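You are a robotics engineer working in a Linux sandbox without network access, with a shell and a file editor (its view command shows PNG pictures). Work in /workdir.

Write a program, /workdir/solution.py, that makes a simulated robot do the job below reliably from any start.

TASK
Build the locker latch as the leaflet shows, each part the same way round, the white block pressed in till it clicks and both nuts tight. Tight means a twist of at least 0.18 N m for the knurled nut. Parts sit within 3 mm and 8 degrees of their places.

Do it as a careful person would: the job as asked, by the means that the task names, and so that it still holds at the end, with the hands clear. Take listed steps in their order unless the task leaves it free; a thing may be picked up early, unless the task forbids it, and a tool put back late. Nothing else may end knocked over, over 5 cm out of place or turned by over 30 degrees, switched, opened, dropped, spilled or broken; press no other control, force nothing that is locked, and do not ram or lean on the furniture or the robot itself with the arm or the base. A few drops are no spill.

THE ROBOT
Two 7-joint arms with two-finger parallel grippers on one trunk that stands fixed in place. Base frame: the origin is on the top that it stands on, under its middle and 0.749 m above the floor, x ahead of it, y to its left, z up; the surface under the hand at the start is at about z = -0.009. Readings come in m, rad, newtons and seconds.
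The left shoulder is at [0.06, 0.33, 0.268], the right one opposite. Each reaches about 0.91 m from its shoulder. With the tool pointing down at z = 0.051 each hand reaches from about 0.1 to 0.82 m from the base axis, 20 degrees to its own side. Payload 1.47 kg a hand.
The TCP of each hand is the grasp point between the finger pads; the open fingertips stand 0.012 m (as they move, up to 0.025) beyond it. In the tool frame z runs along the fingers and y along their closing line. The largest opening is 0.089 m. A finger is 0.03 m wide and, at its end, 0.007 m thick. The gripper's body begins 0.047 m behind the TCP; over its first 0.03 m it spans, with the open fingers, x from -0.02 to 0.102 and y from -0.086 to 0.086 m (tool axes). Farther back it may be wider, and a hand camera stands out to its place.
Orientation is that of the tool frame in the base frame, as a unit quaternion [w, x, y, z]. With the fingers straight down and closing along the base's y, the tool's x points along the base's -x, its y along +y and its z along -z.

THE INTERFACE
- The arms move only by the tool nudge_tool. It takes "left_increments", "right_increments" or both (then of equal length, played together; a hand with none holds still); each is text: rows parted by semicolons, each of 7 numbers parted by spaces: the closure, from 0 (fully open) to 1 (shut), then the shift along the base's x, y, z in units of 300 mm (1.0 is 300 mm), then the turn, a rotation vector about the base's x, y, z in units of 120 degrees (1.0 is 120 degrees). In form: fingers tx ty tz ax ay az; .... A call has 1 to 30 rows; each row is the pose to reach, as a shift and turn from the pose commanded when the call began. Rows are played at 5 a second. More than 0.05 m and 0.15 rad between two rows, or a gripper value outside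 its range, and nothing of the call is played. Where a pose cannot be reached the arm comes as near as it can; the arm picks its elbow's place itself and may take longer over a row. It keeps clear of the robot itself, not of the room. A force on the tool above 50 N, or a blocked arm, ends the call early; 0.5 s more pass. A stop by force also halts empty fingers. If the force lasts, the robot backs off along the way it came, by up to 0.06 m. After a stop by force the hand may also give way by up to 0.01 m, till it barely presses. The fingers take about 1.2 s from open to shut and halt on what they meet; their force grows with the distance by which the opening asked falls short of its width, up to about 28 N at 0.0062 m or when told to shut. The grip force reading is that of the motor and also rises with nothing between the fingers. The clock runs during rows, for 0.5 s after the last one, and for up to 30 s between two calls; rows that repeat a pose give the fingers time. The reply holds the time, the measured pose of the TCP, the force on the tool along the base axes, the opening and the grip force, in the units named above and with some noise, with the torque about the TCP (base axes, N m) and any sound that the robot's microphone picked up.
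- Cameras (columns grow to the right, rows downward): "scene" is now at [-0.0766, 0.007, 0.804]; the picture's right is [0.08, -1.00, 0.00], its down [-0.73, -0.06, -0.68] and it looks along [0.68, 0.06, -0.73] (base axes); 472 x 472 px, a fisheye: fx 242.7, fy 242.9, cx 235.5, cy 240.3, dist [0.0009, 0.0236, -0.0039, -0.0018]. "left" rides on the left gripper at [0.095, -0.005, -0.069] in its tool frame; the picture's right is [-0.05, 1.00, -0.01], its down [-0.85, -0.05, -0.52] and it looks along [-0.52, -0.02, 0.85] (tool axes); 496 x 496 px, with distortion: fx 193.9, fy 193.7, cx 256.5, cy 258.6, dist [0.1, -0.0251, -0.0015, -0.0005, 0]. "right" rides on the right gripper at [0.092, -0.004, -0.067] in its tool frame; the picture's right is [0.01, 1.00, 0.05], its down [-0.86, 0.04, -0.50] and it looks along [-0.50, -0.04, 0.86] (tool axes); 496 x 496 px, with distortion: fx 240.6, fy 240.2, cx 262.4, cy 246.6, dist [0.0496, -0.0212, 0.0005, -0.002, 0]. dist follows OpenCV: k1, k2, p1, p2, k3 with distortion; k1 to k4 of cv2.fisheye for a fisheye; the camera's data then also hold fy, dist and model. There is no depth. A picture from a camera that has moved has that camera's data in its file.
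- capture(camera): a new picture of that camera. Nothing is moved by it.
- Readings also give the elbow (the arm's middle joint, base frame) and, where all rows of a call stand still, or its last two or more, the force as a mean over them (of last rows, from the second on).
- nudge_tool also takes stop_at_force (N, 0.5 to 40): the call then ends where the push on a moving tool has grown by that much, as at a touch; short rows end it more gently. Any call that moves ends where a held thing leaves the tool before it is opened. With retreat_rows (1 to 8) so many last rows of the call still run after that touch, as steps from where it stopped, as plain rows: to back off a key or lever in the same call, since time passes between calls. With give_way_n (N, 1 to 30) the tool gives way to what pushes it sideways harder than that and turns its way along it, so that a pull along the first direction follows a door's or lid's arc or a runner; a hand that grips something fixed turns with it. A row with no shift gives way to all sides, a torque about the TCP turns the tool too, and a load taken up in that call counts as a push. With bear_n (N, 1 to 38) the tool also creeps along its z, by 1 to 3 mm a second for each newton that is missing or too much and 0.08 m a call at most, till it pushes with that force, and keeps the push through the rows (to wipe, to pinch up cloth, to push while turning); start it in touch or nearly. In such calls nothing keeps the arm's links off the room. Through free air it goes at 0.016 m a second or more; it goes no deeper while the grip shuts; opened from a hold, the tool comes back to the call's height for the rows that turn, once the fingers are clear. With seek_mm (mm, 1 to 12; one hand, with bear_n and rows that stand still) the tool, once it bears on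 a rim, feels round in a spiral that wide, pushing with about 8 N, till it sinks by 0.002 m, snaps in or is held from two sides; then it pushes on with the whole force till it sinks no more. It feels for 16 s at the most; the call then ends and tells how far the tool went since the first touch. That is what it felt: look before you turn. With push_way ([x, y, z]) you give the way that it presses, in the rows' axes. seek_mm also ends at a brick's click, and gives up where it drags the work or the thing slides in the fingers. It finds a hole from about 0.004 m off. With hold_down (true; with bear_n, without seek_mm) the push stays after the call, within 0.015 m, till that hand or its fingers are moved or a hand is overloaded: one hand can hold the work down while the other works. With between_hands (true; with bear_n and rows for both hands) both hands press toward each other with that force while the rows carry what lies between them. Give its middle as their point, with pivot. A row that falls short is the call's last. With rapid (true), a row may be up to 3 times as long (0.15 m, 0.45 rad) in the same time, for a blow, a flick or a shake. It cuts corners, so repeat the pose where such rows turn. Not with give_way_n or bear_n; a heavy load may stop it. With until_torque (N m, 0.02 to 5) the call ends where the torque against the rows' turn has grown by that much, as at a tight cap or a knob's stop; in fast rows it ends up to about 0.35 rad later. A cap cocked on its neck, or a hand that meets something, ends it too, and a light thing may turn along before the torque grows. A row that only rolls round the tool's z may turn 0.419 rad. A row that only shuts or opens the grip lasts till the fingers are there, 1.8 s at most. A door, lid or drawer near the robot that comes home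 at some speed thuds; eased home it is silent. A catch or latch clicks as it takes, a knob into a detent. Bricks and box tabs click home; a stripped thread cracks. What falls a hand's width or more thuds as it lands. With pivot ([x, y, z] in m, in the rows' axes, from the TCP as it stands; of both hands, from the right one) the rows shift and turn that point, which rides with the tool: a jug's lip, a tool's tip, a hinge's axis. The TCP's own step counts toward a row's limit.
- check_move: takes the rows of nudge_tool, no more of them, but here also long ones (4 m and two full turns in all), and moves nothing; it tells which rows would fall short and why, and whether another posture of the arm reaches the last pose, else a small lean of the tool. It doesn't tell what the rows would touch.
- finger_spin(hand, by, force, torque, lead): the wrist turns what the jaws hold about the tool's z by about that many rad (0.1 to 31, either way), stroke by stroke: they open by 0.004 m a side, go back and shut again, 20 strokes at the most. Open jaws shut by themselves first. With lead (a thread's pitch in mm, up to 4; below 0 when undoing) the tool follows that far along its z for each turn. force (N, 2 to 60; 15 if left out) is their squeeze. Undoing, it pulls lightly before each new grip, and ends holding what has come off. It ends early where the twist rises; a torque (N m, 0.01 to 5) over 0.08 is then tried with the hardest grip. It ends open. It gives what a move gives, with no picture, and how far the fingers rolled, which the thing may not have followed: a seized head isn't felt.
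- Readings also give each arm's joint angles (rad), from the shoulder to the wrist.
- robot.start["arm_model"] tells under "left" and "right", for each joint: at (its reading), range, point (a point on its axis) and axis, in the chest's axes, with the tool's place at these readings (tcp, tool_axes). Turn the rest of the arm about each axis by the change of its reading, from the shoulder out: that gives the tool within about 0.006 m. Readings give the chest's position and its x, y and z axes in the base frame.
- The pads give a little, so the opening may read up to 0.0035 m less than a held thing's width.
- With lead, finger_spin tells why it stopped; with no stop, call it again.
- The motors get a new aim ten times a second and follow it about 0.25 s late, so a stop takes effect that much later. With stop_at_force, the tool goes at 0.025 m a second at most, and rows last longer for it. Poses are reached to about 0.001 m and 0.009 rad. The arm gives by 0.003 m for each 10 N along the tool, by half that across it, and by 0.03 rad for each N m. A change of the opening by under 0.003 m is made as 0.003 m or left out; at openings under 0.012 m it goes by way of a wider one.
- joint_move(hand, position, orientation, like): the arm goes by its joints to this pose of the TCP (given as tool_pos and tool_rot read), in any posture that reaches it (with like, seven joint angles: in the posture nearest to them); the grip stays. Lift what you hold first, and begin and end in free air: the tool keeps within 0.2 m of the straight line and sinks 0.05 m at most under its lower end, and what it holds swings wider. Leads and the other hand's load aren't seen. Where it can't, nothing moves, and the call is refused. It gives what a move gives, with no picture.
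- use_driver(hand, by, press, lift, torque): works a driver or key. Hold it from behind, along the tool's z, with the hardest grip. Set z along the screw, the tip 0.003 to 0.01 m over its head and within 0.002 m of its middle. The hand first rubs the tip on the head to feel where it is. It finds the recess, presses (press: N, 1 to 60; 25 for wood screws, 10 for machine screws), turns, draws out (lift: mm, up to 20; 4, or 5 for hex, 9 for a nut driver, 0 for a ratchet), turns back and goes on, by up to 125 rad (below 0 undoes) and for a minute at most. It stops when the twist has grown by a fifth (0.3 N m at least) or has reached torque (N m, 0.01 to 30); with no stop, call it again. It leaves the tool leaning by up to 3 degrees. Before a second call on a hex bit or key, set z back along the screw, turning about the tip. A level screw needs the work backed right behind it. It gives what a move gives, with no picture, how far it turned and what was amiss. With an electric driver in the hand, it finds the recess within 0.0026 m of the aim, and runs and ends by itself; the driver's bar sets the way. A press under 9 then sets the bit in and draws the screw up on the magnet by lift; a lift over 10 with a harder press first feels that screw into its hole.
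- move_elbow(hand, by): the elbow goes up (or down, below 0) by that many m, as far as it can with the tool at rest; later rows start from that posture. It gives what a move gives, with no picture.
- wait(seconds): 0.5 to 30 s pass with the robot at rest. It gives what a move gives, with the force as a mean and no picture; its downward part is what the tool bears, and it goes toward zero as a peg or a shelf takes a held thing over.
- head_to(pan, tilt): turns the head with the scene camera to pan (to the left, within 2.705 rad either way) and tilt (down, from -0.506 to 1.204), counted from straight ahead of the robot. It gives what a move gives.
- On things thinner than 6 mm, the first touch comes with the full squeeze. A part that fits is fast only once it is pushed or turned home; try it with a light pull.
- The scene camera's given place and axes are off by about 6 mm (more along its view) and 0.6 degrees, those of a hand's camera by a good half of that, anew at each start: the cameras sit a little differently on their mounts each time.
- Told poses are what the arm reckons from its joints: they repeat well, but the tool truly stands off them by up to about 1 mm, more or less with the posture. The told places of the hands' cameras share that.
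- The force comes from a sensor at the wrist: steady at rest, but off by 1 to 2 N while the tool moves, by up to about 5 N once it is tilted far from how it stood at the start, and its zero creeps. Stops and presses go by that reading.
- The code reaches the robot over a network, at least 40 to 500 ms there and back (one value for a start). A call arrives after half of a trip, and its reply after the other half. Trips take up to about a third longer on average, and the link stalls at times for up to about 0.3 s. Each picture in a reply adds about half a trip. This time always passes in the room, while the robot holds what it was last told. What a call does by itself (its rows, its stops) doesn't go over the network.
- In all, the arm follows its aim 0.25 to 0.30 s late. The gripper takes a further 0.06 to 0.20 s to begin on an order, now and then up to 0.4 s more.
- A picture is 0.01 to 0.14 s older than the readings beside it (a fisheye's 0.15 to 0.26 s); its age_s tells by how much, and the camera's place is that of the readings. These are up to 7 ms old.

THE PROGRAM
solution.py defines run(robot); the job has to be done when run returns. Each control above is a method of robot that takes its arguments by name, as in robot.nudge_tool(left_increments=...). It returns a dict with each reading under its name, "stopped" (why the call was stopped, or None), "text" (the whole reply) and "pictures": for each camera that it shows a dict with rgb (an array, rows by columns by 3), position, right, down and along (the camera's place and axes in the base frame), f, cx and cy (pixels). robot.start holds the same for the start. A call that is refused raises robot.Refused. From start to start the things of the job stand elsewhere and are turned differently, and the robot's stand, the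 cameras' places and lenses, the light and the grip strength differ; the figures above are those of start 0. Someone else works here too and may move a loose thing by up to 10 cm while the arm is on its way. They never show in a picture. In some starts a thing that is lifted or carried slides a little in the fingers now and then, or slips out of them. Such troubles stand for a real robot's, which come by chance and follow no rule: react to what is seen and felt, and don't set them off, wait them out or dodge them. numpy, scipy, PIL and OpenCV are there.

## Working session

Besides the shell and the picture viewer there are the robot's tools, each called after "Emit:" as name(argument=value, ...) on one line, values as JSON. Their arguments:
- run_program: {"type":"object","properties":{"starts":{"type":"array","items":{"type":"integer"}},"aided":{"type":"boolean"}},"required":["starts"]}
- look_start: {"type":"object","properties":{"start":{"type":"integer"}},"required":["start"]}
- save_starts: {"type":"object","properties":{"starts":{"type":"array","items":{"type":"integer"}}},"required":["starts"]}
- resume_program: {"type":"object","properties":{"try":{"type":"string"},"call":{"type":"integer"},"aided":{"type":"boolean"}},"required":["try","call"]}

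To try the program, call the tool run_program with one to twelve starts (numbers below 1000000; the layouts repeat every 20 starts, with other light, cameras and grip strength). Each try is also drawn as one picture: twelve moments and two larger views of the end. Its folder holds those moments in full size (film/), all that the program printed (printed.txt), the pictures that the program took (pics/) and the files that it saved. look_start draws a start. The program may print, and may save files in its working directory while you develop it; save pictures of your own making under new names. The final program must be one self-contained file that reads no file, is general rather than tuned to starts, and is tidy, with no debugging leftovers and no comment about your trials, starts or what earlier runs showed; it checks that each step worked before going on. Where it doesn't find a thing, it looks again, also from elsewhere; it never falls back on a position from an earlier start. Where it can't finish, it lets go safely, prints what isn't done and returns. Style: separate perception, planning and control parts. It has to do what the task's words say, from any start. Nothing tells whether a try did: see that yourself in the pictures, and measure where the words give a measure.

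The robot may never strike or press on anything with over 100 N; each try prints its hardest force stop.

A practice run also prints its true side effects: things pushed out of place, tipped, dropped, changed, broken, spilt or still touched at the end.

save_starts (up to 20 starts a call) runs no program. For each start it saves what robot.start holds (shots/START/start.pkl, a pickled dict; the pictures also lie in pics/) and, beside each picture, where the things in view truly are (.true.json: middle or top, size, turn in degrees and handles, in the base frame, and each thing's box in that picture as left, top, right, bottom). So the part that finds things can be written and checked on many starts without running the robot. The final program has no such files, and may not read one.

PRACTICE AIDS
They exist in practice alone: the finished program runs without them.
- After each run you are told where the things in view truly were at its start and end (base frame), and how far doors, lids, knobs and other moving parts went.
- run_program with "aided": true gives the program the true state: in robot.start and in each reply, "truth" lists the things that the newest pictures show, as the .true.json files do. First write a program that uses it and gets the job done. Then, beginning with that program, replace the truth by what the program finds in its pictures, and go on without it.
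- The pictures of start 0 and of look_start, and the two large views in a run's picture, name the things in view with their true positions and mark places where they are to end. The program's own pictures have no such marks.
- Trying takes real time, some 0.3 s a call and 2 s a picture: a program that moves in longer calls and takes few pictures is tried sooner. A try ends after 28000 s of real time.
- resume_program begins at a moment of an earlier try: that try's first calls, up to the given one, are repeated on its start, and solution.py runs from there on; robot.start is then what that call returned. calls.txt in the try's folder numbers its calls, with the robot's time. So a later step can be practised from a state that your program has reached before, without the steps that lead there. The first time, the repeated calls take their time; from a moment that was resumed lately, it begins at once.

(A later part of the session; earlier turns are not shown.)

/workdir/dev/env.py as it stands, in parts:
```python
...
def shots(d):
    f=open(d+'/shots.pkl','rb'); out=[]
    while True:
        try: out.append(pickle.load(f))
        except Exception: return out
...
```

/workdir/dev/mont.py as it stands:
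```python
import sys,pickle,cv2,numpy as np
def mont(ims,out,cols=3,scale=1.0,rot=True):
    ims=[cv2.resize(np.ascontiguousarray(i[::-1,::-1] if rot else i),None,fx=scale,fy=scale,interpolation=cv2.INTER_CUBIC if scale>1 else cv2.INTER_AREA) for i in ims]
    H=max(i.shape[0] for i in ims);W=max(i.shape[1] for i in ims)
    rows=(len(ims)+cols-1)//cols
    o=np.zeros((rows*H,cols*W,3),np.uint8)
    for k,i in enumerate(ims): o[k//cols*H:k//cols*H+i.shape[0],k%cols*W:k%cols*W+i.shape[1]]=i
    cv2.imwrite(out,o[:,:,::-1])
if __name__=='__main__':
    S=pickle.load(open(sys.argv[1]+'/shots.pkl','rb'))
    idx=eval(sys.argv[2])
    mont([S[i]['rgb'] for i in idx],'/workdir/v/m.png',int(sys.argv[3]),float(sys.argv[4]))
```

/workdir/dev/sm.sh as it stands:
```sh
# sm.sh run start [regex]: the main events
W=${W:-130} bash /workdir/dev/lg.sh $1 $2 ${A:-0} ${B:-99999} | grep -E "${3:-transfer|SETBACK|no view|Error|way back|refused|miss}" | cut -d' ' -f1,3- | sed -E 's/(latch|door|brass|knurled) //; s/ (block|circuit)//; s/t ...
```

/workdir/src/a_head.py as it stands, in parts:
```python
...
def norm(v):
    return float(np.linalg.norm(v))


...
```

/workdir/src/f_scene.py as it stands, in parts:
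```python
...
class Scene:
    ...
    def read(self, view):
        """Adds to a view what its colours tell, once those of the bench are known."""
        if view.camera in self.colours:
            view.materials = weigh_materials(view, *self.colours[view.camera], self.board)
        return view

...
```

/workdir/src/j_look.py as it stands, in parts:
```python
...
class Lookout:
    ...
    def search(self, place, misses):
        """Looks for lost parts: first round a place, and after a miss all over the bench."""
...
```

View /workdir/start0/pics/000_scene.png

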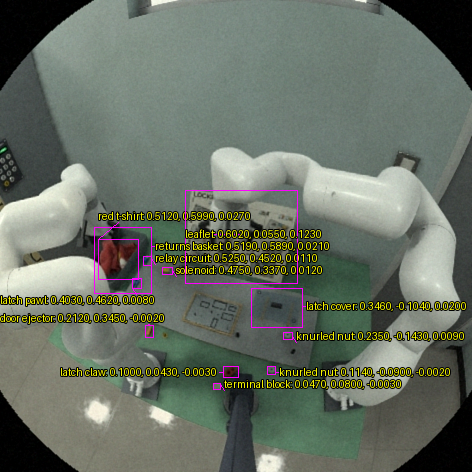

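```bash
cd /workdir && ls runs | tr '\n' ' '; ls runs/020_start8; cat dev/lg.sh dev/hist.py dev/pic.py dev/show.py dev/t_plan.py; W=150 bash dev/sm.sh 20 8
```

```text
002_start2 003_start0 004_start4 006_start24 007_start24 008_start24 009_start24 010_start0 010_start1 010_start2 010_start3 011_start0 011_start1 011_start16 012_start10 012_start11 012_start13 012_start14 012_start16 012_start17 012_start18 012_start2 012_start3 012_start4 012_start5 012_start8 013_start4 014_start2 014_start4 015_start4 016_start12 016_start2 016_start7 016_start8 017_start2 018_start12 018_start4 019_start2 020_start0 020_start12 020_start13 020_start3 020_start4 020_start5 020_start7 020_start8 calls.txt
film
film.png
log.txt
marks.pkl
pics
printed.txt
shots.pkl
solution.py
# lg.sh run start from-call to-call [exclude regex]
awk -v a=$3 -v b=$4 '{ if ($2 ~ /^c[0-9]+$/) c=substr($2,2)+0; if (c>=a && c<=b) print }' /workdir/runs/$(printf %03d $1)_start$2/log.txt | grep -v -E "case in view|'stop_at_force'.*: force\"|${5:-zzzz}" | sed -E 's/^\[[0-9]+ (c[0-9]+ s[0-9]+) r[0-9]+\]/\1/; s/ +/ /g; s/\[ /[/g' | cut -c1-${W:-170}
"""hist.py run:start name-regex [from to]: true moves of things"""
exec(open('/workdir/dev/env.py').read())
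import re
S=shots(glob.glob('/workdir/runs/%03d_start%s'%(int(sys.argv[1].split(':')[0]),sys.argv[1].split(':')[1]))[0]); a,b=(int(x) for x in (sys.argv[3:5] or (0,99999))); seen=[]
for i,p in enumerate(S):
    for t in p['st'].get('truth') or []:
        if re.search(sys.argv[2],t['name']):
            same=[u for u in seen if u['name']==t['name']][-4:]; rnd=re.search('bush|nut|spacer',t['name'])
            if not any(np.abs(np.subtract(u['centre'],t['centre'])).max()<.0015 and abs(u.get('tilt',0)-t.get('tilt',0))<2 and (rnd or abs(wrap((u['yaw']-t['yaw'])*DEG))<2.5*DEG) for u in ([u for u in seen if u['name']==t['name']] if rnd else same[-1:])):
                seen.append(t)
                if a<=p['call']<=b: print(f"c{p['call']} s{i}",p['tag'],t['name'].split()[-1],*np.round(np.array(t['centre'])*1000).astype(int),'y',int(t['yaw']),'t',t.get('tilt'))
"""pic.py run:start shots x,y,z(mm) half(mm): zoomed shots round a point"""
exec(open('/workdir/dev/env.py').read())
ims=[]; A=sys.argv[1:]; N=int(os.environ.get('N',220))
for d,ss,P,h in zip(A[::4],A[1::4],A[2::4],A[3::4]):
    r=Run(d); r.scene(r.M[-1]); P=np.array(P.split(','),float)*MM
    for v in r.views(list(map(int,ss.split(',')))): ims.append(label(draw(v,[],N,1.5,(*v.project(P[None])[0],float(h)*MM/v.pixel_size(P))),f'{d} s{v.i} {v.tag}'))
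mont(ims,'/workdir/v/a.png',min(len(ims),1330//N),1,False)
"""show.py run:start@call[,call..][:f] ...  draws marks (f: full pictures; sN: shot N)"""
exec(open('/workdir/dev/env.py').read())
ims=[]; N=int(os.environ.get('N',220))
for a in sys.argv[1:]:
    d,cs=a.split('@'); r=Run(d)
    for c in cs.split(','):
        if c[0]=='s':
            i=int(c[1:]); r.scene(r.at(r.S[i]['call'])); v=r.views([i])[0]; ims.append(label(draw(v,[],N,1.4,(248,248,248)),f'{d} s{i}')); continue
        full=c.endswith('f'); m=r.at(int(c.rstrip('f'))); sc,k,p=r.scene(m)
        for v in r.views(m['shots'][:int(os.environ.get('K',3))]):
            b=[Body(k.shape,p)] if p else []
            ims.append(label(draw(v,b,N,1.4,(248,248,248)) if full or not p else around(v,b[0],N,1.5,pad=float(os.environ.get('PAD',2.0))),f"{d} c{m['call']} {m['what']} "+' '.join('%.2f'%x for x in m['values'])))
mont(ims,'/workdir/v/a.png',min(len(ims),max(1,1330//N)),1,False)
exec(open('/workdir/dev/env.py').read())
cv2.setNumThreads(1)
def note(*a): pass
def tl(t): return '%d/%d/%d'%(heading_of(t)/DEG,np.arcsin(t.rot[2,0])/DEG,np.arcsin(t.rot[2,1])/DEG)
for n in map(int,sys.argv[2:]):
    f=f'/workdir/dev/sc{n}.pkl'
    if not os.path.exists(f):
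        V,k,C,T=calibrated(n)
        sc=Scene(); sc.locate(C); sc.find_leaflet(V[:1],(.2,.06),6*MM,.03); sc.measure(V,k,C); sc.find_leaflet(V[1:],(.02,.02),4*MM,.006)
        for v in V: sc.read(v)
        sc.find_basket(V); sc.find_parts(V[1:]); pickle.dump(sc,open(f,'wb'))
    sc=pickle.load(open(f,'rb')); R=FakeRobot(n); busy=None; tools={h:qpose(R.st,h) for h in HANDS}; out=[]
    for q in sc.kinds:
        for seat in range(len(q.seats)):
            part=sc.loose(q)[0]; line=''
            for step in range(3 if part.pose else 0):
                t=time.time(); P=Planner(sc,part,{h:Space(R.L[h],sc.obstacles(),.05) for h in HANDS},tools,busy)
                m=P.to_seat(seat); direct=m is not None; m=m or P.to_free_spot()
                if not m: line+=' NONE %.0fs'%(time.time()-t); break
                busy=m.hand; tools[busy]=m.place@m.hold
                line+=' [%s %s c%.1f w%.0f %s>%s %.0fs]'%('seat' if direct else 'FREE',m.hand[0],m.cost,m.width*1000,tl(m.pick@m.hold),tl(m.place@m.hold),time.time()-t)
                if direct: break
                up=max(q.rests,key=lambda r:r@m.place.rot[2]); part.pose=q.resting(up,m.place.yaw,np.r_[m.place(q.shape.middle)[:2],sc.board.pose.pos[2]])
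            if not part.pose or 'FREE' in line or 'NONE' in line or m.cost>2 or time.time()-t>6: print(n,q.name,line,flush=True)
            part.pose,part.seat=sc.seat_pose(q,seat),seat
c119 T sensor seat right 1.157 26.99 [0 0 31.46] [0 0 -1] [0 0 -1]
c153 T relay seat right 0.728 15.23 [-1.93 0 32.33] [0 0 -1] [0 0 -1]
c164 SETBACK relay it slipped out of the fingers
c185 T relay seat left 0.9992 15.23 [-1.93 0 32.33] [0 0 -1] [0 0 -1]
c232 T relay seat left 0.9353 19.18 [-1.88 0 34.75] [0 0 -1] [0 0 -1]
c278 T relay seat left 0.9179 19.18 [-1.88 0 34.75] [0 0 -1] [0 0 -1]
c324 SETBACK relay it doesn't go in
c355 T relay seat right 1.482 15.23 [-1.93 0 32.33] [0 0 -1] [0 0 -1]
c400 T terminal free left 3.854 21.21 [0 23.23 27 ] [-0.5 0 -0.87] [0.87 0 -0.5 ]
c432 T terminal seat left 0.8423 12.53 [0 0 32.75] [0 0 -1] [0 0 -1]
c512 T ejector seat right 1.958 11.57 [0 4.5 31.52] [0 0 -1] [0 0 -1]
c545 T solenoid seat right 1.603 19.08 [1.5 0 31.63] [0 0 -1] [0 0 -1]
c590 T bush seat right 0.2515 11.57 [0 0 28.65] [0 0 -1] [0 0 -1]
c624 T bush seat right 0.4371 11.57 [0 0 28.65] [0 0 -1] [0 0 -1]
c668 T pawl seat right 0.9829 17.16 [22.71 0 27.3 ] [0 0 -1] [0 0 -1]
c747 T claw seat right 0.7744 22.94 [-21.37 0 26.05] [0 0 -1] [0 0 -1]
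c935 T spacer seat left 0.9472 13.49 [0 0 36.85] [0 0 -1] [0 0 -1]
c984 T spacer seat left 0.527 13.49 [0 0 32.05] [-0.01 0 -1 ] [0 0 -1]
c1028 SETBACK spacer it doesn't go in
c1046 T spacer seat right 1.434 13.49 [0 0 32.05] [0 0.02 -1 ] [0 0 -1]
c1115 T spacer seat right 1.925 13.49 [0 0 32.05] [0 0 -1] [0 0 -1]
c1124 SETBACK spacer it slipped out of the fingers
c1145 T spacer seat right 1.916 13.49 [0 0 32.05] [0 0 -1] [0 0 -1]
c1182 T cover seat right 0.9608 13.49 [-1.5 0 30.86] [0 0 -1] [0 0 -1]
c1219 T nut seat right 0.5619 24.87 [0 0 26] [0 0 -1] [0 0 -1]
c1279 T nut seat right 1.221 24.87 [0 0 26] [0 0 -1] [0 0 -1]
```

```bash
cd /workdir && W=150 bash dev/lg.sh 20 8 153 400 'bear|drift'; python3 dev/hist.py 20:8 'relay|sensor' 0 450
```

```text
c153 s40 inspect relay circuit [249.38 132.82 20.48] 1.823 0.6788
c153 s40 transfer relay circuit seat right 0.728 15.23 [-1.93 0. 32.33] [-0. -0. -1.] [-0. 0. -1.]
c157 s41 hover 1.636 [0.73 0.13 -0. -0. -0. 3.84]
c159 s41 at grip [-0.44 0.01 0.03 2.22 -4.93 -0.26] [0.1 0. 0.2]
c160 s41 closed 15.3 15.23 [-0.1 -0.1 0.4]
c161 s42 load [-0.51 -0.24 0.03 0.71 5.85 -5.64] 0.8841 160.8 15.3
c164 s42 > nudge_tool {} {'stopped': 'stopped in row 6 (right hand): the held thing left the tool; the commanded pose is now the measured one', 'stopp
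c164 s42 SETBACK relay circuit it slipped out of the fingers
c176 s45 relay circuit [271.12 74.98 22.4 ] 1.82 0.648
c185 s48 inspect relay circuit [271.01 79.85 19.45] 1.7 0.4983
c185 s48 transfer relay circuit seat left 0.9992 15.23 [-1.93 0. 32.33] [0. 0. -1.] [0. 0. -1.]
c191 s49 hover 1.728 [0.72 -0.81 0.01 -0. -0. -0.62]
c193 s49 at grip [-0.24 0.48 0.63 1.56 1.35 -5.46] [0. -0.3 0.2]
c194 s49 closed 15.3 15.23 [0. -0.3 0.2]
c195 s50 load [-0.48 -1.04 -0.17 0.22 -6. -5.15] 0.8744 288.3 15.3
c199 s51 load [0.6 -0.11 -0.39 0.39 12.75 2.78] 0.7574 286.3 15.3
c199 s51 case [1.23 -0.8 2.51 -5.65 8.62 2.76] 0.7688 3151
c200 s51 lower 5.856 [-0.17 -0.37 5.83 -2.99 -3.8 -1.61] [0.1 0. 0.3] False
c201 s51 lower 0.8555 [-0.11 0.04 0.72 0.44 3.69 -1.63] [-0.1 0.9 0. ] False
c202 s51 lower -2 [-0.2 0.25 -0.68 -2.37 3.38 -1.61] [-0.5 0.7 1.9] False
c211 s53 check relay circuit 1.575 0.8248 0.7809 [0.83 -1.37 3.26 -6.2 -10.64 -7.44]
c217 s55 swing left False [1.53 0.41 -0.59 2.07 0.52 0.78 -1.8 ] [0.89 0.48 0. 1.85 0.1 0.93 -2.61]
c220 s55 > joint_move {'hand': 'left', 'position': array([0.28, -0.04, 0.18])} {}
c223 s56 check relay circuit 1.478 0.7778 0.6338 [0.6 -1.26 2.77 -9.3 -2.95 3.34]
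c232 s59 inspect relay circuit [367.82 -141.93 23.83] 1.715 0.6178
c232 s59 transfer relay circuit seat left 0.9353 19.18 [-1.88 0. 34.75] [0. 0. -1.] [0. 0. -1.]
c236 s60 hover 1.732 [-0.2 -0.73 -0.01 0. 0. -0.73]
c238 s60 at grip [-0.18 0.49 -0.11 1.69 -4.14 2.73] [-0.1 -0.1 0.1]
c239 s60 closed 19.2 19.18 [-0.6 2.6 0.8]
c240 s61 load [0.21 -0.85 -0.07 1.4 10.56 -3.25] 0.5243 213.1 19.2
c244 s62 load [-0.77 -0.04 -0.22 0.32 -35.35 5.35] 0.8043 200.8 19.2
c244 s62 case [-1.02 -1.57 2.08 6.8 6.74 1.25] 0.7549 4380
c245 s62 lower 5.856 [-0.24 -0.15 6.2 -0.65 1.16 -2.06] [-0.1 0. -0.1] False
c246 s62 lower 0.8555 [0.16 -0.55 1.5 -0.65 1.16 -2.06] [-0.2 0.8 0.9] False
c247 s62 lower -2 [0.16 -0.45 1.5 -0.65 1.16 -2.06] [-0.2 0.3 0.5] True
c256 s64 check relay circuit 1.795 0.8049 0.8165 [-0.93 -2.06 3.22 -4.62 12.79 -4.44]
c266 s67 check relay circuit 1.4 0.6518 0.6246 [-0.67 -1.45 2.06 11.12 -2.45 4.66]
c269 s68 swing left False [1.72 0.93 -0.94 1.52 0.66 1.07 1.24] [1.04 0.35 0. 2.06 -0.21 0.75 1.76]
c272 s68 > joint_move {'hand': 'left', 'position': array([0.28, -0.04, 0.18])} {}
c278 s70 inspect relay circuit [365.88 -143.64 25.58] 1.534 0.5999
c278 s70 transfer relay circuit seat left 0.9179 19.18 [-1.88 0. 34.75] [0. -0. -1.] [-0. 0. -1.]
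c282 s71 hover 1.68 [1.32 0.01 -0.02 0. -0. -7.69]
c284 s71 at grip [0.22 0.66 -0.2 1.93 -3.63 0.64] [0.5 -0.1 0.5]
c285 s71 closed 19.2 19.18 [0.3 -0.1 0.6]
c286 s72 load [0.14 0.67 0.02 0.82 3.6 -7.09] 0.7563 207.1 19.2
c290 s73 load [-0.51 -0.5 0.48 -0. 7.22 2.35] 0.745 201.2 19.2
c290 s73 case [-0.68 -0.26 0.12 -6.07 -0.1 2.56] 0.666 1985
c291 s73 lower 5.856 [-0.23 -0.28 7.55 2.4 -2.97 3.61] [-0.3 0.1 2.2] False
c292 s73 lower 0.8555 [-0.02 -0.25 7.55 0.41 -3.19 3.62] [0.3 -0.3 0.7] True
c301 s75 load [-0.53 -0.18 -0.33 -0.23 -4.64 1.27] 0.8063 196.5 19.2
c301 s75 case [-0.93 -0.32 0.22 -5.14 -0.18 2.27] 0.6483 1986
c302 s75 lower 5.856 [0.67 -0.21 7.48 -1.78 1.35 0.62] [-0.4 0.7 3.9] False
c303 s75 lower 0.8555 [1.41 0.4 2.87 -1.33 -2.62 2.62] [2.3 0. 0.6] True
c313 s77 load [-0.07 -0.22 0.78 -0.26 33.55 0.79] 0.8445 193.3 19.2
c313 s77 case [-0.76 0.02 0.51 -7.43 -1. 2.75] 0.6852 2021
c314 s77 lower 5.856 [0. 0.13 5.82 2.55 -3.01 1.46] [0.4 -0.5 0.4] False
c315 s77 lower 0.8555 [0.83 0.52 1.81 4.97 -6.77 1.44] [2.7 0. 1.9] False
c316 s77 lower -2 [0.81 0.53 1.8 5.19 -8.75 1.46] [1.3 -0.3 1. ] True
c324 s78 SETBACK relay circuit it doesn't go in
c328 s78 set down [0.28 0.07 -1.18 -4.01 0.29 -2.3 ] [0. -0.3 0.5]
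c337 s80 check relay circuit 1.732 0.793 0.8424 [0.62 1.25 3.04 -22.43 -1.52 3.51]
c346 s83 check relay circuit 1.31 0.7317 0.5616 [0.53 1.07 2.13 11.95 -11.38 9.92]
c355 s86 inspect relay circuit [367.53 -140.79 24.65] 1.735 0.6319
c355 s86 transfer relay circuit seat right 1.482 15.23 [-1.93 0. 32.33] [0. 0. -1.] [0. 0. -1.]
c361 s87 hover 1.733 [0.55 -0.38 -0.01 -0. 0. 1.6 ]
c363 s87 at grip [0.14 -0.36 0.27 1.7 -3.37 -0.73] [0.3 0. 0. ]
c364 s87 closed 15.3 15.23 [0.1 -0.2 0.2]
c365 s88 load [0.38 0.46 0.23 -0.5 -1.02 3.85] 0.8173 259.6 15.3
c369 s89 load [-0.09 0.14 0.47 -3.37 39.93 7.87] 0.7234 234.3 15.3
c369 s89 case [-0.21 -0.36 0.79 2.12 1.23 -1.23] 0.7856 2948
c370 s89 lower 5.856 [-0.28 -0.14 5.57 -3.14 -0.42 -0.51] [-0.3 -0.5 -0.1] False
c371 s89 lower 0.8555 [0.21 0.17 5.46 -2.81 -3.22 -0.57] [-0.2 -0.4 0.3] True
c379 s91 load [-0.46 -0.44 0.59 -1.07 -16.66 -7.74] 0.791 231.7 15.3
c379 s91 case [0.3 -0.73 0.9 1.94 0.57 -0.86] 0.7954 2933
c380 s91 lower 5.856 [0.55 -0.4 5.56 4.64 3.96 -1.49] [-0.2 0.4 0.2] False
c381 s91 lower 0.8555 [0.36 -0.89 1.37 1.83 3.64 -1.49] [-0.5 0.5 0.9] True
c390 s93 check relay circuit 1.466 0.7907 0.7725 [-0. -0.78 1.25 -7.52 -11.35 -1.61]
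c400 s96 inspect terminal block [285.03 -399.39 15.65] 1.547 0.228
c400 s96 transfer terminal block free left 3.854 21.21 [0. 23.23 27. ] [-0.5 0. -0.87] [0.87 0. -0.5 ]
c8 s0 head sensor 354 176 16 y 142 t 0
c8 s0 head circuit 251 131 17 y -97 t 0
c132 s34 above sensor 337 -93 36 y -77 t 1
c141 s35 close sensor 338 -93 20 y -77 t 0
c170 s42 close circuit 271 79 17 y -93 t 0
c195 s49 gripped circuit 273 79 17 y -94 t 0
c199 s50 above circuit 366 -142 36 y -77 t 1
c208 s51 close circuit 367 -142 21 y -77 t 0
c244 s61 above circuit 369 -140 34 y -78 t 0
c253 s62 close circuit 367 -142 21 y -78 t 0
c290 s72 above circuit 364 -142 34 y -78 t 0
c298 s73 blocked circuit 365 -142 26 y -77 t 1
c301 s74 above circuit 364 -142 32 y -77 t 1
c310 s75 blocked circuit 366 -142 21 y -77 t 0
c313 s76 above circuit 363 -142 32 y -78 t 0
c322 s77 blocked circuit 367 -142 21 y -77 t 2
c334 s78 close circuit 367 -141 21 y -78 t 0
c369 s88 above circuit 366 -139 34 y -77 t 0
c376 s89 blocked circuit 367 -140 25 y -77 t 3
c379 s90 above circuit 366 -140 34 y -77 t 2
c387 s91 close circuit 367 -142 21 y -77 t 0
```

```bash
cd /workdir && for r in 016_start2 016_start7 016_start8 018_start4 019_start2 020_start0 020_start3 020_start4 020_start5 020_start7 020_start8 020_start12 020_start13; do echo "== $r $(grep calibrated runs/$r/log.txt | cut -d']' -f2- | tr -s ' ' | cut -c1-150)"; grep -E "check " runs/$r/log.txt | sed -E 's/^\[[0-9]+ (c[0-9]+) s[0-9]+ r[0-9]+\]//; s/ +/ /g; s/\[ /[/g; s/check (latch |door |brass |knurled )?//; s/ (block|circuit)//' | awk '{printf "%s %s,%s,%s; ", $1,$5,$6,$7}' | tr -d '['; echo; done
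```

```text
== 016_start2  calibrated 0.9586 [ 2.05 1.95 0.21 4.8 5.45 -3.12 -1.51 -0.11 -2.7 -1.64 4.54 -0.68] jitter [0.29 0.14 0.1 ]
sensor -0.1,0.57,7.64; relay 0.03,0.83,2.85; terminal -0.06,2.5,-8.28; ejector 0.71,0.52,-3.02; solenoid 0.33,0.61,-9.4; bush 0.33,1.05,15.65; bush 0.27,0.73,17.16; 
== 016_start7  calibrated 0.9512 [ 1.06 2.73 4.01 -6.83 -2.37 1.46 -0.13 1.56 -0.13 -3.33 -5.82 -6.19] jitter [0.37 0.17 0.12]
sensor -0.5,-0.19,3.84; relay -0.46,0.24,-8.62; terminal 0.46,1.66,1.26; 
== 016_start8  calibrated 0.9634 [ 1.46 1.68 4.71 7.83 6.69 8.87 -3.11 -4.96 -5.19 -2.29 2.14 -0.56] jitter [0.21 0.13 0.25]
sensor -0.53,0.39,-2.15; relay 0.61,0.59,1.22; terminal 0.11,-1.25,20.91; terminal 0.06,-0.82,-1.34; ejector 0.2,0.79,-10.42; solenoid -0.8,1.,8.84; bush -0.6,0.58,-16.24; bush -0.26,0.25,71.94; bush -0.38,1.18,0.09; 
== 018_start4 

== 019_start2 
pawl -0.3,14.54,14.08; pawl -0.2,8.13,-1.73; pawl -0.28,3.34,40.58; pawl 0.43,0.89,-1.83; claw 0.09,12.62,-11.29; spacer -0.15,0.83,-7.43; spacer -0.2,0.95,-12.09; cover -0.75,0.56,14.39; nut -0.38,0.33,-1.58; nut 0.53,0.63,0.59; 
== 020_start0  calibrated 0.9535 [ 4.26 -0.02 -2.3 4.38 -4.07 -1.78 1.35 0.65 6.46 0.81 -1.29 2.06] jitter [0.31 0.26 0.06]
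sensor 0.52,0.17,0.16; relay 0.48,-0.49,0.63; terminal 0.64,0.,1.84; ejector -0.7,-0.48,0.55; solenoid 1.6,0.14,-0.04; bush 0.12,-0.41,0.65; bush 1.25,-0.2,-0.24; bush 1.23,-0.52,0.97; pawl 0.54,-0.42,0.17; claw 1.48,0.09,6.21; claw 0.58,-0.49,7.25; spacer 3.56,-0.05,0.43; spacer 3.59,-0.41,1.08; spacer -1.63,0.12,-0.45; spacer -0.09,0.05,1.7; spacer 0.8,-0.32,-0.74; spacer -1.64,0.3,-0.23; spacer 0.38,0.71,2.82; spacer 0.3,0.74,2.58; 
== 020_start3  calibrated 0.966 [ 2.64 2.21 -1.91 0.68 -0.92 2.47 0.23 -0.72 -8.39 3.13 -0.59 3.55] jitter [0.14 0.13 0.08]
sensor -0.68,-0.01,0.79; relay 0.53,0.15,0.71; terminal 0.59,0.14,2.49; ejector -0.46,-0.41,-0.31; solenoid 0.34,-0.36,0.7; bush 0.26,-0.07,1.13; bush -0.33,-0.21,0.56; pawl 1.24,-0.41,12.96; claw 0.21,-1.57,13.03; spacer 0.05,-0.46,0.53; spacer 1.5,-1.56,0.42; spacer 0.87,-1.68,0.68; spacer 1.97,-0.69,-0.08; spacer 1.72,-0.95,0.63; spacer 0.31,-0.65,0.28; 
== 020_start4  calibrated 0.958 [ 0.8 3.91 1.11 -4.37 5.31 -7.27 1.66 -0.41 2.68 -1.58 1.68 3.45] jitter [0.18 0.14 0.13]
sensor 0.42,-0.1,0.27; relay 0.17,0.55,0.38; terminal -0.26,-0.27,1.38; 
== 020_start5  calibrated 0.9454 [ -0.08 -1.83 0.01 -1.25 -1.89 -10.19 1.13 -0.16 1.44 0.13 5.88 -3.61] jitter [0.14 0.19 0.13]
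sensor 0.39,0.1,-0.1; relay 0.15,0.12,0.29; 
== 020_start7  calibrated 0.9509 [ 1.03 2.7 4.17 -6.38 -2.34 2.07 0.01 1.66 -0.06 -2.93 -6.44 -5.85] jitter [0.34 0.18 0.1 ]
sensor 0.59,-0.27,-0.38; relay 1.53,-0.3,0.44; terminal -0.42,0.41,2.15; 
== 020_start8  calibrated 0.9639 [-0.24 1.57 2.44 6.52 10.41 7.79 -3.17 -4.44 -6.56 -2.6 2.78 -1.34] jitter [0.38 0.34 0.2 ]
sensor -0.84,0.16,0.92; relay 0.83,-1.37,3.26; relay 0.6,-1.26,2.77; relay -0.93,-2.06,3.22; relay -0.67,-1.45,2.06; relay 0.62,1.25,3.04; relay 0.53,1.07,2.13; relay -0.,-0.78,1.25; terminal 1.34,-1.61,4.74; terminal 0.84,-1.24,1.4; ejector -0.16,-0.04,1.26; solenoid 1.5,0.18,1.81; solenoid 0.61,-0.55,0.5; bush 0.11,-1.05,1.29; bush 0.63,-0.01,0.51; bush 0.43,-0.54,0.67; pawl 0.37,-1.91,6.88; claw 1.51,0.65,11.94; spacer 1.07,-0.87,2.05; spacer 0.45,-0.98,2.7; spacer 0.84,-0.16,1.08; spacer -0.01,0.42,0.5; cover 0.59,1.76,0.17; nut 2.01,0.11,0.7; nut 1.75,0.03,0.37; nut 1.39,0.41,0.57; 
== 020_start12  calibrated 0.9556 [ 1.29 -1.88 -0.52 -4.47 5.3 -0.01 -0.45 -0.51 -2.52 3.21 1.29 1.94] jitter [0.21 0.09 0.09]
sensor -0.42,0.39,0.14; relay -0.04,0.21,0.06; 
== 020_start13  calibrated 0.975 [ 4.38 2.31 4.93 4.02 4.18 4. -0.66 -1.38 -2.15 -1.41 -3.44 -0.69] jitter [0.23 0.14 0.14]
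sensor 0.21,-0.52,0.69; relay 0.19,-0.09,0.69; terminal -0.51,0.29,2.03; ejector 0.83,-0.78,0.39; solenoid 1.,-0.91,-0.11; bush 1.24,-0.31,1.38; bush 0.59,-0.32,0.37; pawl 0.25,-0.58,0.32; claw 1.43,-1.12,11.7; spacer 0.53,-0.71,0.48; 
```

```bash
cd /workdir && python3 dev/hist.py 20:0 'bush' 0 9999; W=150 bash dev/sm.sh 20 0 | head -30; tail -n 2 runs/020_start8/log.txt | cut -c1-80; cat runs/020_start8/printed.txt | tail -5
```

```text
c8 s0 head bush 204 284 0 y 74 t 0
c8 s0 head bush 285 428 11 y -47 t 0
c530 s104 above bush 309 127 48 y 60 t 1
c540 s105 close bush 308 127 15 y 60 t 0
c583 s115 above bush 289 162 48 y -104 t 1
c590 s116 blocked bush 290 164 15 y -104 t 2
c593 s117 above bush 290 164 45 y -104 t 2
c601 s118 blocked bush 310 132 15 y 99 t 1
c601 s118 blocked bush 290 164 15 y -105 t 0
c604 s119 above bush 309 134 15 y 100 t 1
c604 s119 above bush 289 163 45 y -104 t 0
c613 s120 blocked bush 309 145 15 y 117 t 0
c625 s121 close bush 287 428 11 y -46 t 0
c644 s126 above bush 290 164 49 y -44 t 0
c904 s140 close bush 319 153 13 y 171 t 99
c904 s140 close bush 292 162 15 y -45 t 0
c1063 s151 close bush 319 155 13 y 171 t 99
c1233 s185 blocked bush 292 164 15 y -45 t 0
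c1237 s186 above bush 321 157 18 y 164 t 96
c1237 s186 above bush 293 168 20 y -47 t 3
c1256 s187 blocked bush 292 166 20 y -46 t 3
c1259 s188 above bush 321 155 18 y 164 t 96
c125 T sensor seat left 1.452 26.7 [0 -10.5 31.45] [0 0 -1] [0 0 -1]
c158 T relay seat left 2.094 18.97 [-1.86 0 34.71] [0 0 -1] [0 0 -1]
c207 T terminal free right 2.923 20.98 [0 23.32 26.94] [-0.5 0 -0.87] [0.87 0 -0.5 ]
c219 SETBACK terminal it slipped out of the fingers
c240 T terminal free left 3.646 20.98 [0 -23.33 25.86] [-0.42 0 -0.91] [0.91 0 -0.42]
c267 T terminal seat left 0.8332 12.4 [0 0 32.73] [0 0 -1] [0 0 -1]
c338 T ejector seat right 3.969 11.44 [0 -1.22 32.7 ] [-0.17 0 -0.98] [-0.17 0 -0.98]
c344 way back
c345 SETBACK ejector the right arm has no clear way there
c361 T ejector seat right 4.968 11.44 [0 -1.22 32.7 ] [-0.17 0 -0.98] [-0.17 0 -0.98]
c365 way back
c366 SETBACK ejector the right arm has no clear way there
c394 T ejector seat right 5.91 11.44 [0 -8.29 33.68] [-0.26 0 -0.97] [-0.26 0 -0.97]
c441 T solenoid seat left 1.369 18.88 [0 0 31.61] [0 0 -1] [0 0 -1]
c486 T bush seat left 2.266 11.44 [0 0 28.6] [0 0 -1] [0 0 -1]
c495 SETBACK bush it slipped out of the fingers
c510 T bush seat right 2.737 11.44 [-3.39 0 29.44] [-0.17 0 -0.98] [-0.17 0 -0.98]
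c571 T bush seat left 2.488 11.44 [0 0 28.6] [0 0 -1] [0 0 -1]
c615 SETBACK bush it doesn't go in
c632 T bush seat left 2.303 11.44 [0 0 28.6] [0 0 -1] [0 0 -1]
c678 T pawl seat left 1.143 16.97 [22.5 0 26.1] [0 0 -1] [0 0 -1]
c910 T claw seat right 5.263 52.06 [-5.15 -4.17 24.38] [-0.26 0 -0.97] [-0.26 0 -0.97]
c1073 T spacer seat left 0.7391 13.35 [0 0 32.04] [0 0 -1] [0 0 -1]
c1126 T spacer seat left 0.7889 13.35 [0 0 35.64] [0 0 -1] [0 0 -1]
c1172 SETBACK spacer it doesn't go in
c1198 T spacer seat right 1.595 13.35 [0 0 34.44] [0 0 -1] [0 0 -1]
c1272 SETBACK spacer it doesn't go in
c1303 T spacer seat right 0.9948 13.35 [0 0 32.04] [0 0 -1] [0 0 -1]
c1351 SETBACK spacer it doesn't go in
c1382 T spacer seat right 2.001 13.35 [0 0 32.04] [0 0 -1] [0 0 -1]
[1921 c1302 s249 r3821]    proof -1.384 0.32 [0.5 0.3 0.2] [(-120.0, 0.045), (-1
[1929 c1311 s251 r3833] check knurled nut 0.9753 0 0.7256 [ 1.39  0.41  0.57 -3.
```

```bash
cd /workdir && W=150 bash dev/lg.sh 20 0 571 625 'drift'; N=330 python3 dev/pic.py 20:0 105,115,116,117,118,119,120,126 300,145,15 45
```

```text
c571 s113 inspect brass bush [284.88 428.39 10.93] 1.488 0.4785
c571 s113 transfer brass bush seat left 2.488 11.44 [-0. 0. 28.6] [-0. -0. -1.] [0. 0. -1.]
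c575 s114 hover 1.536 [-0.03 -0.11 -0. 0. -0. -0.13]
c577 s114 at grip [0.08 -0.06 0.75 2.66 1.41 -0.76] [-0.2 0.3 -0.5]
c578 s114 closed 11.2 11.44 [0.1 0.4 -0.3]
c579 s115 load [1.61 0.02 0.05 0.31 2. 0.07] 0.5171 67.65 11.2
c583 s116 load [-0.65 -0.02 -1.88 -0.17 -53.78 0.01] 0.6315 71.64 11.2
c583 s116 case [0.69 0.77 0.38 -0.66 -0.62 -1.54] 0.8276 1183
c584 s116 lower 23.55 [-0.37 0.29 23.29 2.58 2.88 0.88] [0. -0.5 0. ] False
c585 s116 lower 18.55 [-0.27 0.39 19.19 2.58 2.88 0.88] [0.6 1.5 0.5] False
c586 s116 lower 2 [0.03 0.89 2.29 2.58 2.88 0.88] [-0.3 0.1 0.5] True
c587 s116 bear [290.3 163.9 35.4] [-1.7 0.6 4.1]
c588 s116 bear [290.4 164. 35.4] [-2.9 1.5 8.1]
c589 s116 bear [290.5 163.9 35.3] [-1.8 2.1 10.3]
c593 s118 load [0.2 0.24 -0.23 0.9 22.77 0.4 ] 0.6727 69.06 11.2
c593 s118 case [0.61 0.45 0.37 -1.47 -0.59 -5.08] 0.7441 1147
c594 s118 lower 23.55 [-0.11 0.2 23.42 6.38 1.3 4. ] [0.4 0.3 -0.5] False
c595 s118 lower 18.55 [0.04 0.71 19.31 -0.67 -0.08 -4.51] [0.3 1.5 -0.3] False
c596 s118 lower 2 [-0.1 0.57 2.2 -2.1 1.32 -4.49] [0.3 3. 0.6] False
c597 s118 lower -2 [0.04 0.53 2.2 -3.5 -0.11 -4.51] [0.6 0.7 -0.3] True
c598 s118 bear [290. 163.9 35.1] [-1.1 1.1 3.7]
c599 s118 bear [290.1 163.9 35. ] [-2.7 2.1 7.8]
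c600 s118 bear [290.1 164.2 34.8] [-1.5 3.3 10. ]
c604 s120 load [-0.01 -0.22 0.13 -0.72 1.03 -0.08] 0.7171 68.39 11.2
c604 s120 case [0.25 0.37 0.35 -0.89 -0.02 -4.66] 0.7488 1174
c605 s120 lower 23.55 [-0.51 -0.59 23.46 -3.04 -1.5 3.61] [-0.2 -0.4 0.4] False
c606 s120 lower 18.55 [-0.01 0.81 18.76 -3.04 -1.5 3.61] [-0.6 0.3 0.5] False
c607 s120 lower 2 [0.39 0.72 2.18 8.3 -1.38 5.05] [0.1 2.7 1.7] False
c608 s120 lower -2 [0.49 0.64 2.08 5.45 -1.4 3.61] [0.1 0.2 0.9] True
c609 s120 bear [290.3 163.7 35. ] [-1.5 0.7 4.7]
c610 s120 bear [290.4 163.7 35. ] [-2.9 1.7 8.7]
c611 s120 bear [290.5 163.7 35. ] [-2.7 1.6 8.5]
c612 s120 bear [290.5 163.7 35. ] [-2. 2.6 11.3]
c615 s121 SETBACK brass bush it doesn't go in
c619 s121 set down [0.12 -0.07 1.67 0.84 0.95 0.65] [0.6 0.2 1. ]
```

View /workdir/v/a.png

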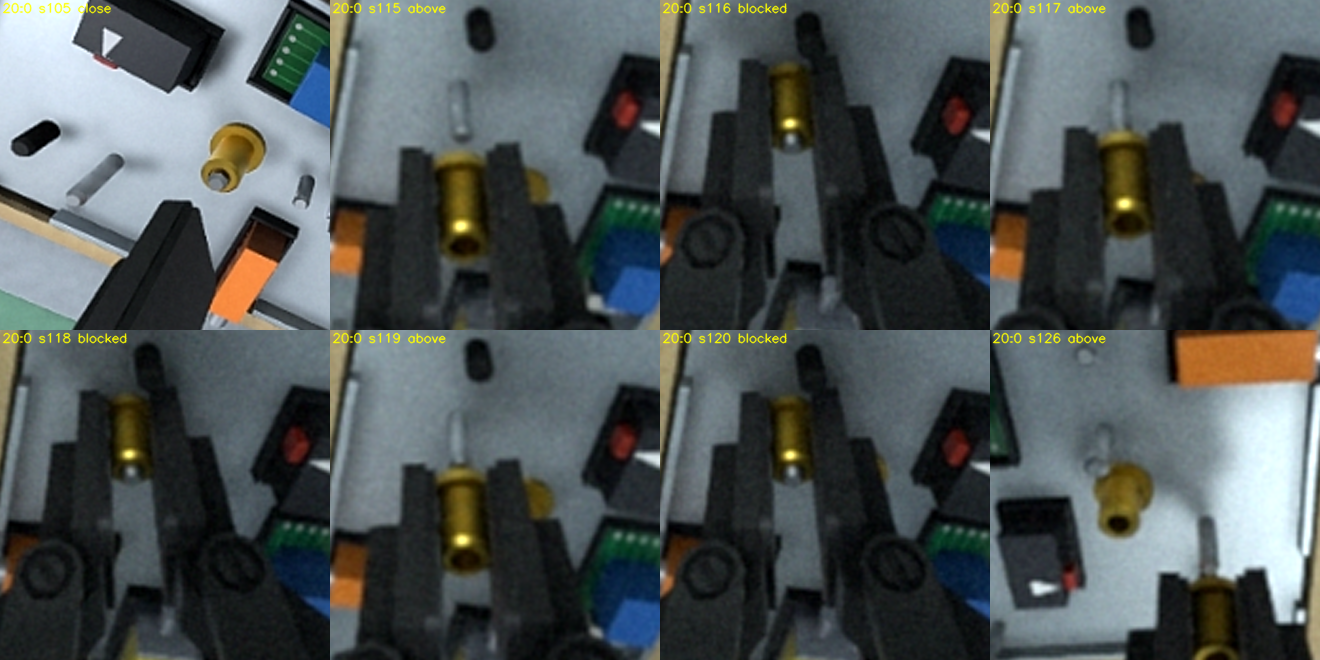

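```bash
cd /workdir && cat > dev/someone.py <<'E'
"""someone.py runs...: moves of things that were not being handled"""
exec(open('/workdir/dev/env.py').read())
import re
for d in sys.argv[1:]:
    S=shots(d); ev=[(int(m.group(1)),m.group(2)) for m in re.finditer(r'c(\d+) s\d+ r\d+\] transfer (.*?) (?:seat|free)',open(d+'/log.txt').read())]
    seen=[]; out=[]
    for p in S:
        for t in p['st'].get('truth') or []:
            old=[u for u in seen if u['name']==t['name']]; n=2 if re.search('bush|nut|spacer',t['name']) else 1
            near=[u for u in old if norm(np.subtract(u['centre'],t['centre']))<.004]
            if near: near[-1]['last']=p['call']; continue
            seen.append(dict(t,last=p['call']))
            cur=[k for c,k in ev if c<=p['call']][-1:]
            if len(old)>=n and not (cur and cur[0].split()[-1] in t['name']): out.append(f"c{old[-1]['last']}-{p['call']} {t['name'].split()[-1]} {np.round(np.array(old[-1]['centre'])*1000).astype(int)}>{np.round(np.array(t['centre'])*1000).astype(int)}")
    print(d.split('/')[-1],'; '.join(out[:7]))
E
python3 dev/someone.py runs/016_* runs/020_* runs/012_*
```

```text
016_start12 
016_start2 c482-482 bush [316  45  16]>[339   9  26]; c495-516 bush [339   9  26]>[512 360  12]; c532-536 bush [512 360  12]>[339   9  31]; c639-684 bush [339   9  31]>[487 368  14]
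016_start7 c255-261 ejector [127 214   1]>[ 62 214   1]
016_start8 c463-468 bush [ 292 -107   21]>[ 325 -134   35]; c481-502 bush [ 325 -134   35]>[181 -71   7]
020_start0 c703-904 bush [309 145  15]>[319 153  13]; c956-1063 pawl [300 115  22]>[306 119  12]; c1233-1237 bush [319 153  13]>[321 157  18]; c1237-1237 bush [321 157  18]>[293 168  20]; c1233-1237 claw [294 169  15]>[295 173  20]; c1233-1237 pawl [306 119  12]>[307 122  15]; c1233-1237 solenoid [298  72  16]>[300  76  17]
020_start12 
020_start13 
020_start3 c188-194 block [ 124 -107   -3]>[  46 -108   -3]; c194-197 block [  46 -108   -3]>[  28 -109   -3]; c618-630 bush [314  46  15]>[316   2  24]; c1128-1131 bush [316   2  24]>[319   5  24]
020_start4 
020_start5 c212-218 spacer [ 249 -241   18]>[ 281 -214   18]
020_start7 
020_start8 
012_start10 
012_start11 
012_start13 
012_start14 
012_start16 
012_start17 
012_start18 
012_start2 
012_start3 
012_start4 
012_start5 
012_start8 
```

```bash
cd /workdir && python3 dev/hist.py 20:3 'block' 0 260; A=150 B=260 bash dev/sm.sh 20 3 'transfer|SETB|inspect|hover'; python3 dev/hist.py 20:5 'spacer|block' 0 260;  A=150 B=260 bash dev/sm.sh 20 5 'transfer|SETB|inspect|hover'; python3 dev/hist.py 16:7 'ejector' 0 300;  A=200 B=300 bash dev/sm.sh 16 7 'transfer|SETB|inspect|hover'
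```

```text
c25 s5 calib block 124 -107 -3 y 40 t 90
c194 s49 close block 46 -108 -3 y 39 t 90
c197 s50 close block 28 -109 -3 y 40 t 90
c159 inspect relay [503.29 334.09 10.57] 1.607 0.548
c159 T relay seat left 0.9111 15.26 [-1.93 0 32.34] [0 0 -1] [0 0 -1]
c163 hover 1.289 [-0.19 -0.19 -0.02 0 0 8.18]
c197 inspect terminal [123.83 -107.06 -3.6 ] 0.3481 0
c219 inspect terminal [28.84 -108.73 -3.65] 1.424 0.09772
c219 T terminal free left 2.215 21.25 [0 21.91 20.67] [-0.26 0 -0.97] [0.92 0 -0.4 ]
c224 SETBACK terminal the left arm would meet the robot
c239 inspect terminal [29.13 -108.93 -2.72] 1.436 0.1075
c239 T terminal free left 3.213 21.25 [0 21.91 20.67] [-0.26 0 -0.97] [0.92 0 -0.4 ]
c244 SETBACK terminal the left arm would meet the robot
c8 s0 head block 151 -223 13 y -160 t 90
c25 s5 calib spacer 108 3 7 y -1 t 0
c31 s7 calib spacer 249 -241 18 y -169 t 0
c218 s49 close spacer 281 -214 18 y -180 t 0
c158 inspect relay [496.36 390.59 15.28] 1.636 0.5433
c158 T relay seat left 0.7596 14.94 [-1.89 0 32.25] [0 0 -1] [0 0 -1]
c162 hover 1.249 [-0.08 0.13 0 0 0 -3.46]
c197 inspect terminal [150.85 -223.48 12.56] 1.473 0.1986
c197 T terminal free left 4.483 20.8 [0 23.4 25.8] [-0.42 0 -0.91] [0.91 0 -0.42]
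c204 SETBACK terminal the left arm has no clear way there
c222 inspect terminal [151.6 -223.31 13.56] 1.415 0.125
c222 T terminal free left 4.474 20.8 [0 -23.4 25.8] [-0.42 0 -0.91] [0.91 0 -0.42]
c229 SETBACK terminal the left arm has no clear way there
c247 inspect terminal [151.36 -223.36 12.8 ] 1.462 0.1551
c247 T terminal free left 5.476 20.8 [0 23.4 25.8] [-0.42 0 -0.91] [0.91 0 -0.42]
c254 SETBACK terminal the left arm has no clear way there
c7 s0 head ejector 127 214 1 y -122 t 0
c261 s60 close ejector 62 214 1 y -119 t 0
c209 inspect terminal [304.63 161.96 14.01] 1.77 0.662
c209 T terminal seat right 0.8492 12.37 [0 0 32.72] [0 0 -1] [0 0 -1]
c213 hover 1.777 [-0.05 0.2 0 0 0 -0.8 ]
c261 inspect ejector [126.97 213.33 1.08] 0.8027 0.07255
c276 inspect ejector [126.97 213.33 1.08] 0.4226 0
```

```bash
cd /workdir && for s in 8 13 3 0; do echo "== $s"; W=120 bash dev/sm.sh 20 $s 'check latch (pawl|claw)|touch |pressed|eased|rock |left the tool' | sed -E 's/\[([^ ]+ [^ ]+ [^ ]+) [^ ]+ [^ ]+ [^ ]+ ?\]/[\1]/' | grep -v rock | cut -c1-100 | head -24; done; grep -h refused runs/020_start7/log.txt | head -3 | cut -c1-400
```

```text
== 8
c164 > nudge_tool {} {'stopped': 'stopped in row 6 (right hand): the held thing left the tool; the c
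c470 touch [0.7 -0.29 0.46] [-0.2 0.2 0.8]
c481 pressed [0.8 -0.29 -0.84] [-2.5 3.8 18.4] [-1.91 2.72 -11.9 ]
c482 eased [0.6 -0.39 -0.64] [0.3 -0.4 1.1] True
c692 check pawl 1.587 0.4451 0.901 [0.37 -1.91 6.88]
c696 touch [-0.02 0.11 5.02] [-0.4 -0.3 1 ]
c718 pressed [1.18 0.91 -1.18] [-5.3 -2.5 39.7] [-6.82 -4.59 -17.44]
c719 eased [1.28 0.81 -0.88] [-0.3 -0.4 0.3] True
c735 pressed [1.98 1.41 -1.18] [-4.6 -5 40.2] [-6.15 -4.35 -16.9 ]
c736 eased [1.98 1.41 -0.98] [-0.2 -0.2 0.6] True
c778 check claw 1.608 1.398 0.9226 [1.51 0.65 11.94]
c782 touch [0.1 0.45 10.62] [-0.3 -0.2 0.3]
c810 pressed [1.2 2.15 -0.68] [-3 -3.7 41.5] [-6.97 -7.31 -15.76]
c811 > nudge_tool {} {'stopped': 'stopped in row 2 (right hand): the held thing left the tool; the c
c812 eased [8.1 9.85 15.42] [0 0 -0.3] True
c837 pressed [8.1 10.75 5.92] [-4.1 -5.3 39.1] [-4.7 -3.86 -14.6 ]
c839 eased [7.8 10.35 6.22] [0.1 -0.1 1.3] False
c858 pressed [6.7 9.35 5.32] [-6.4 -7.7 40.5] [-4 -3.64 -15.2 ]
c859 eased [7.3 10.15 6.32] [0.9 -0.1 2.7] False
c876 pressed [4.1 7.65 4.32] [-9.2 -9.8 40.2] [-1.18 -0.66 -12.56]
c878 eased [3.9 7.35 4.82] [0 1.5 2.5] False
c899 pressed [3.4 7.65 -2.98] [-5.3 -5.6 40.1] [-5.83 -5.24 -14.44]
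c903 eased [3.1 7.15 -0.98] [1.7 2.1 -0.1] True
c919 pressed [6.2 10.05 -3.18] [-3.7 -2.5 39.3] [-6.03 -5.5 -14.84]
== 13
c268 touch [0.72 0.88 1.61] [-0.1 0.1 0.8]
c279 pressed [1.32 0.48 0.21] [-2.7 3.6 23.6] [-2.73 3.08 -10.92]
c281 eased [1.22 -1.02 0.31] [-0.1 0.2 0.4] True
c484 check pawl 1.433 0.3792 0.7934 [0.25 -0.58 0.32]
c488 touch [0.44 -0.29 1.22] [0.3 -0.1 0.4]
c505 pressed [1.44 -1.69 -0.08] [-4.8 3.6 39.2] [-4.94 4.12 -16.58]
c507 eased [0.64 -0.89 0.82] [-0.2 0.4 0.7] True
c524 pressed [1.54 -2.09 0.02] [-4.9 3.1 40.5] [-6.45 5.39 -17.1 ]
c526 eased [1.14 -2.39 0.52] [-0.1 1.7 1 ] True
c543 pressed [1.24 -2.39 0.22] [-4.9 3.5 40.2] [-6.28 4.85 -17.48]
c544 eased [1.24 -2.29 0.42] [0 0.5 0.2] True
c585 check claw 1.548 1.366 0.9045 [1.43 -1.12 11.7]
c589 touch [0.58 -0.48 11.52] [0.2 0.2 0.5]
c615 pressed [0.68 -0.48 0.12] [-4.6 4.6 41.1] [-5.88 3.92 -16.88]
c616 eased [-0.02 -0.08 0.22] [0.3 -0.1 0.4] True
c631 pressed [0.58 -0.38 0.02] [-5.9 2.7 39.5] [-5.47 3.95 -15.84]
c632 eased [0.38 -0.38 0.22] [-0.1 0 0.9] True
== 3
c324 touch [-0.23 -0.16 2.24] [-0.2 0.3 0.9]
c334 pressed [0.07 -0.06 0.94] [-3.5 3.7 18.4] [-1.83 2.18 -10.7 ]
c335 eased [-0.23 0.14 1.14] [0 -0.2 0.6] True
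c544 check pawl 1.355 0.4505 0.88 [1.24 -0.41 12.96]
c548 touch [-0.36 -0.11 13.42] [-0.1 0.2 0.7]
c585 pressed [0.44 -0.81 1.02] [-3.4 4 40.1] [-6.7 7.05 -20.98]
c586 eased [0.34 -0.51 1.12] [0.3 0.5 0.7] True
c606 pressed [0.64 -1.01 1.12] [-3.5 4.4 40.2] [-6.17 7.28 -21 ]
c607 eased [0.84 -1.21 1.22] [0 0.1 0.7] True
c649 check claw 1.33 1.254 0.9003 [0.21 -1.57 13.03]
c653 touch [-0.42 -0.1 13.52] [-0.1 0.2 0.2]
c689 pressed [-0.42 -0.1 0.72] [-4.2 4.6 39.9] [-5.55 6.43 -17.76]
c690 eased [-0.72 -0.2 0.92] [0.1 0.1 0.1] True
c707 pressed [-0.82 -0.5 0.72] [-3.7 4.4 39.8] [-5.66 6.34 -17.48]
c708 eased [-0.62 -0.6 0.92] [-0.5 0.3 0.6] True
c1183 > nudge_tool {'stop_at_force': 18} {'stopped': 'stopped in row 7 (left hand): the held thing l
== 0
c219 > nudge_tool {} {'stopped': 'stopped in row 9 (right hand): the held thing left the tool; the c
c295 touch [0.56 -0.1 2.28] [-0.2 -0.1 0.5]
c305 pressed [0.86 -0.7 0.58] [-3.4 4.3 24.8] [-2.43 2.85 -9.36]
c307 eased [0.56 -0.8 0.88] [-0.1 -0.4 0.9] True
c495 > nudge_tool {'stop_at_force': 18} {'stopped': 'stopped in row 8 (left hand): the held thing le
c703 check pawl 1.196 0.3184 0.8226 [0.54 -0.42 0.17]
c707 touch [0.01 -0.09 4.9] [-0.2 -0.3 1 ]
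c729 pressed [-2.49 2.31 -0.2] [-7.2 6.1 41.2] [-6 3.75 -15.02]
c733 eased [-1.99 1.51 3.5] [0.8 -0.4 3.5] True
c740 > nudge_tool {} {'stopped': 'stopped in row 2 (left hand): the held thing left the tool; the co
c755 pressed [-2.69 2.41 0] [-4.5 3.6 40.6] [-6.82 5.47 -14 ]
c756 > nudge_tool {} {'stopped': 'stopped in row 2 (left hand): the held thing left the tool; the co
c757 eased [3.31 -2.39 12.7] [0.1 -0.4 0.1] True
c787 pressed [-2.09 2.51 -0.2] [-7.5 6.6 39.5] [-6.06 3.96 -14.82]
c788 > nudge_tool {} {'stopped': 'stopped in row 2 (left hand): the held thing left the tool; the co
c789 eased [3.41 -1.09 13.8] [-0.1 -0.3 0.5] True
c820 pressed [-1.49 3.31 -0.4] [-5.6 5 39.8] [-7.86 5.69 -17.48]
c821 > nudge_tool {} {'stopped': 'stopped in row 2 (left hand): the held thing left the tool; the co
c822 eased [6.41 -1.69 16.3] [-0.5 -0.7 0.1] True
c850 > nudge_tool {} {'stopped': 'stopped in row 2 (left hand): the held thing left the tool; the co
c863 pressed [-0.59 4.01 -0.4] [-3.9 4.1 39.4] [-5.45 3.45 -13.62]
c864 > nudge_tool {} {'stopped': 'stopped in row 2 (left hand): the held thing left the tool; the co
c865 eased [4.41 1.21 12] [-0.1 -0.5 0.4] True
c880 > nudge_tool {} {'stopped': 'stopped in row 2 (left hand): the held thing left the tool; the co
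[1502 c596 s117 r2167] refused joint_move it found no way there; nothing moved
[1506 c598 s117 r2171] refused joint_move it found no way there; nothing moved
[1513 c601 s117 r2182] refused joint_move it found no way there; nothing moved
```

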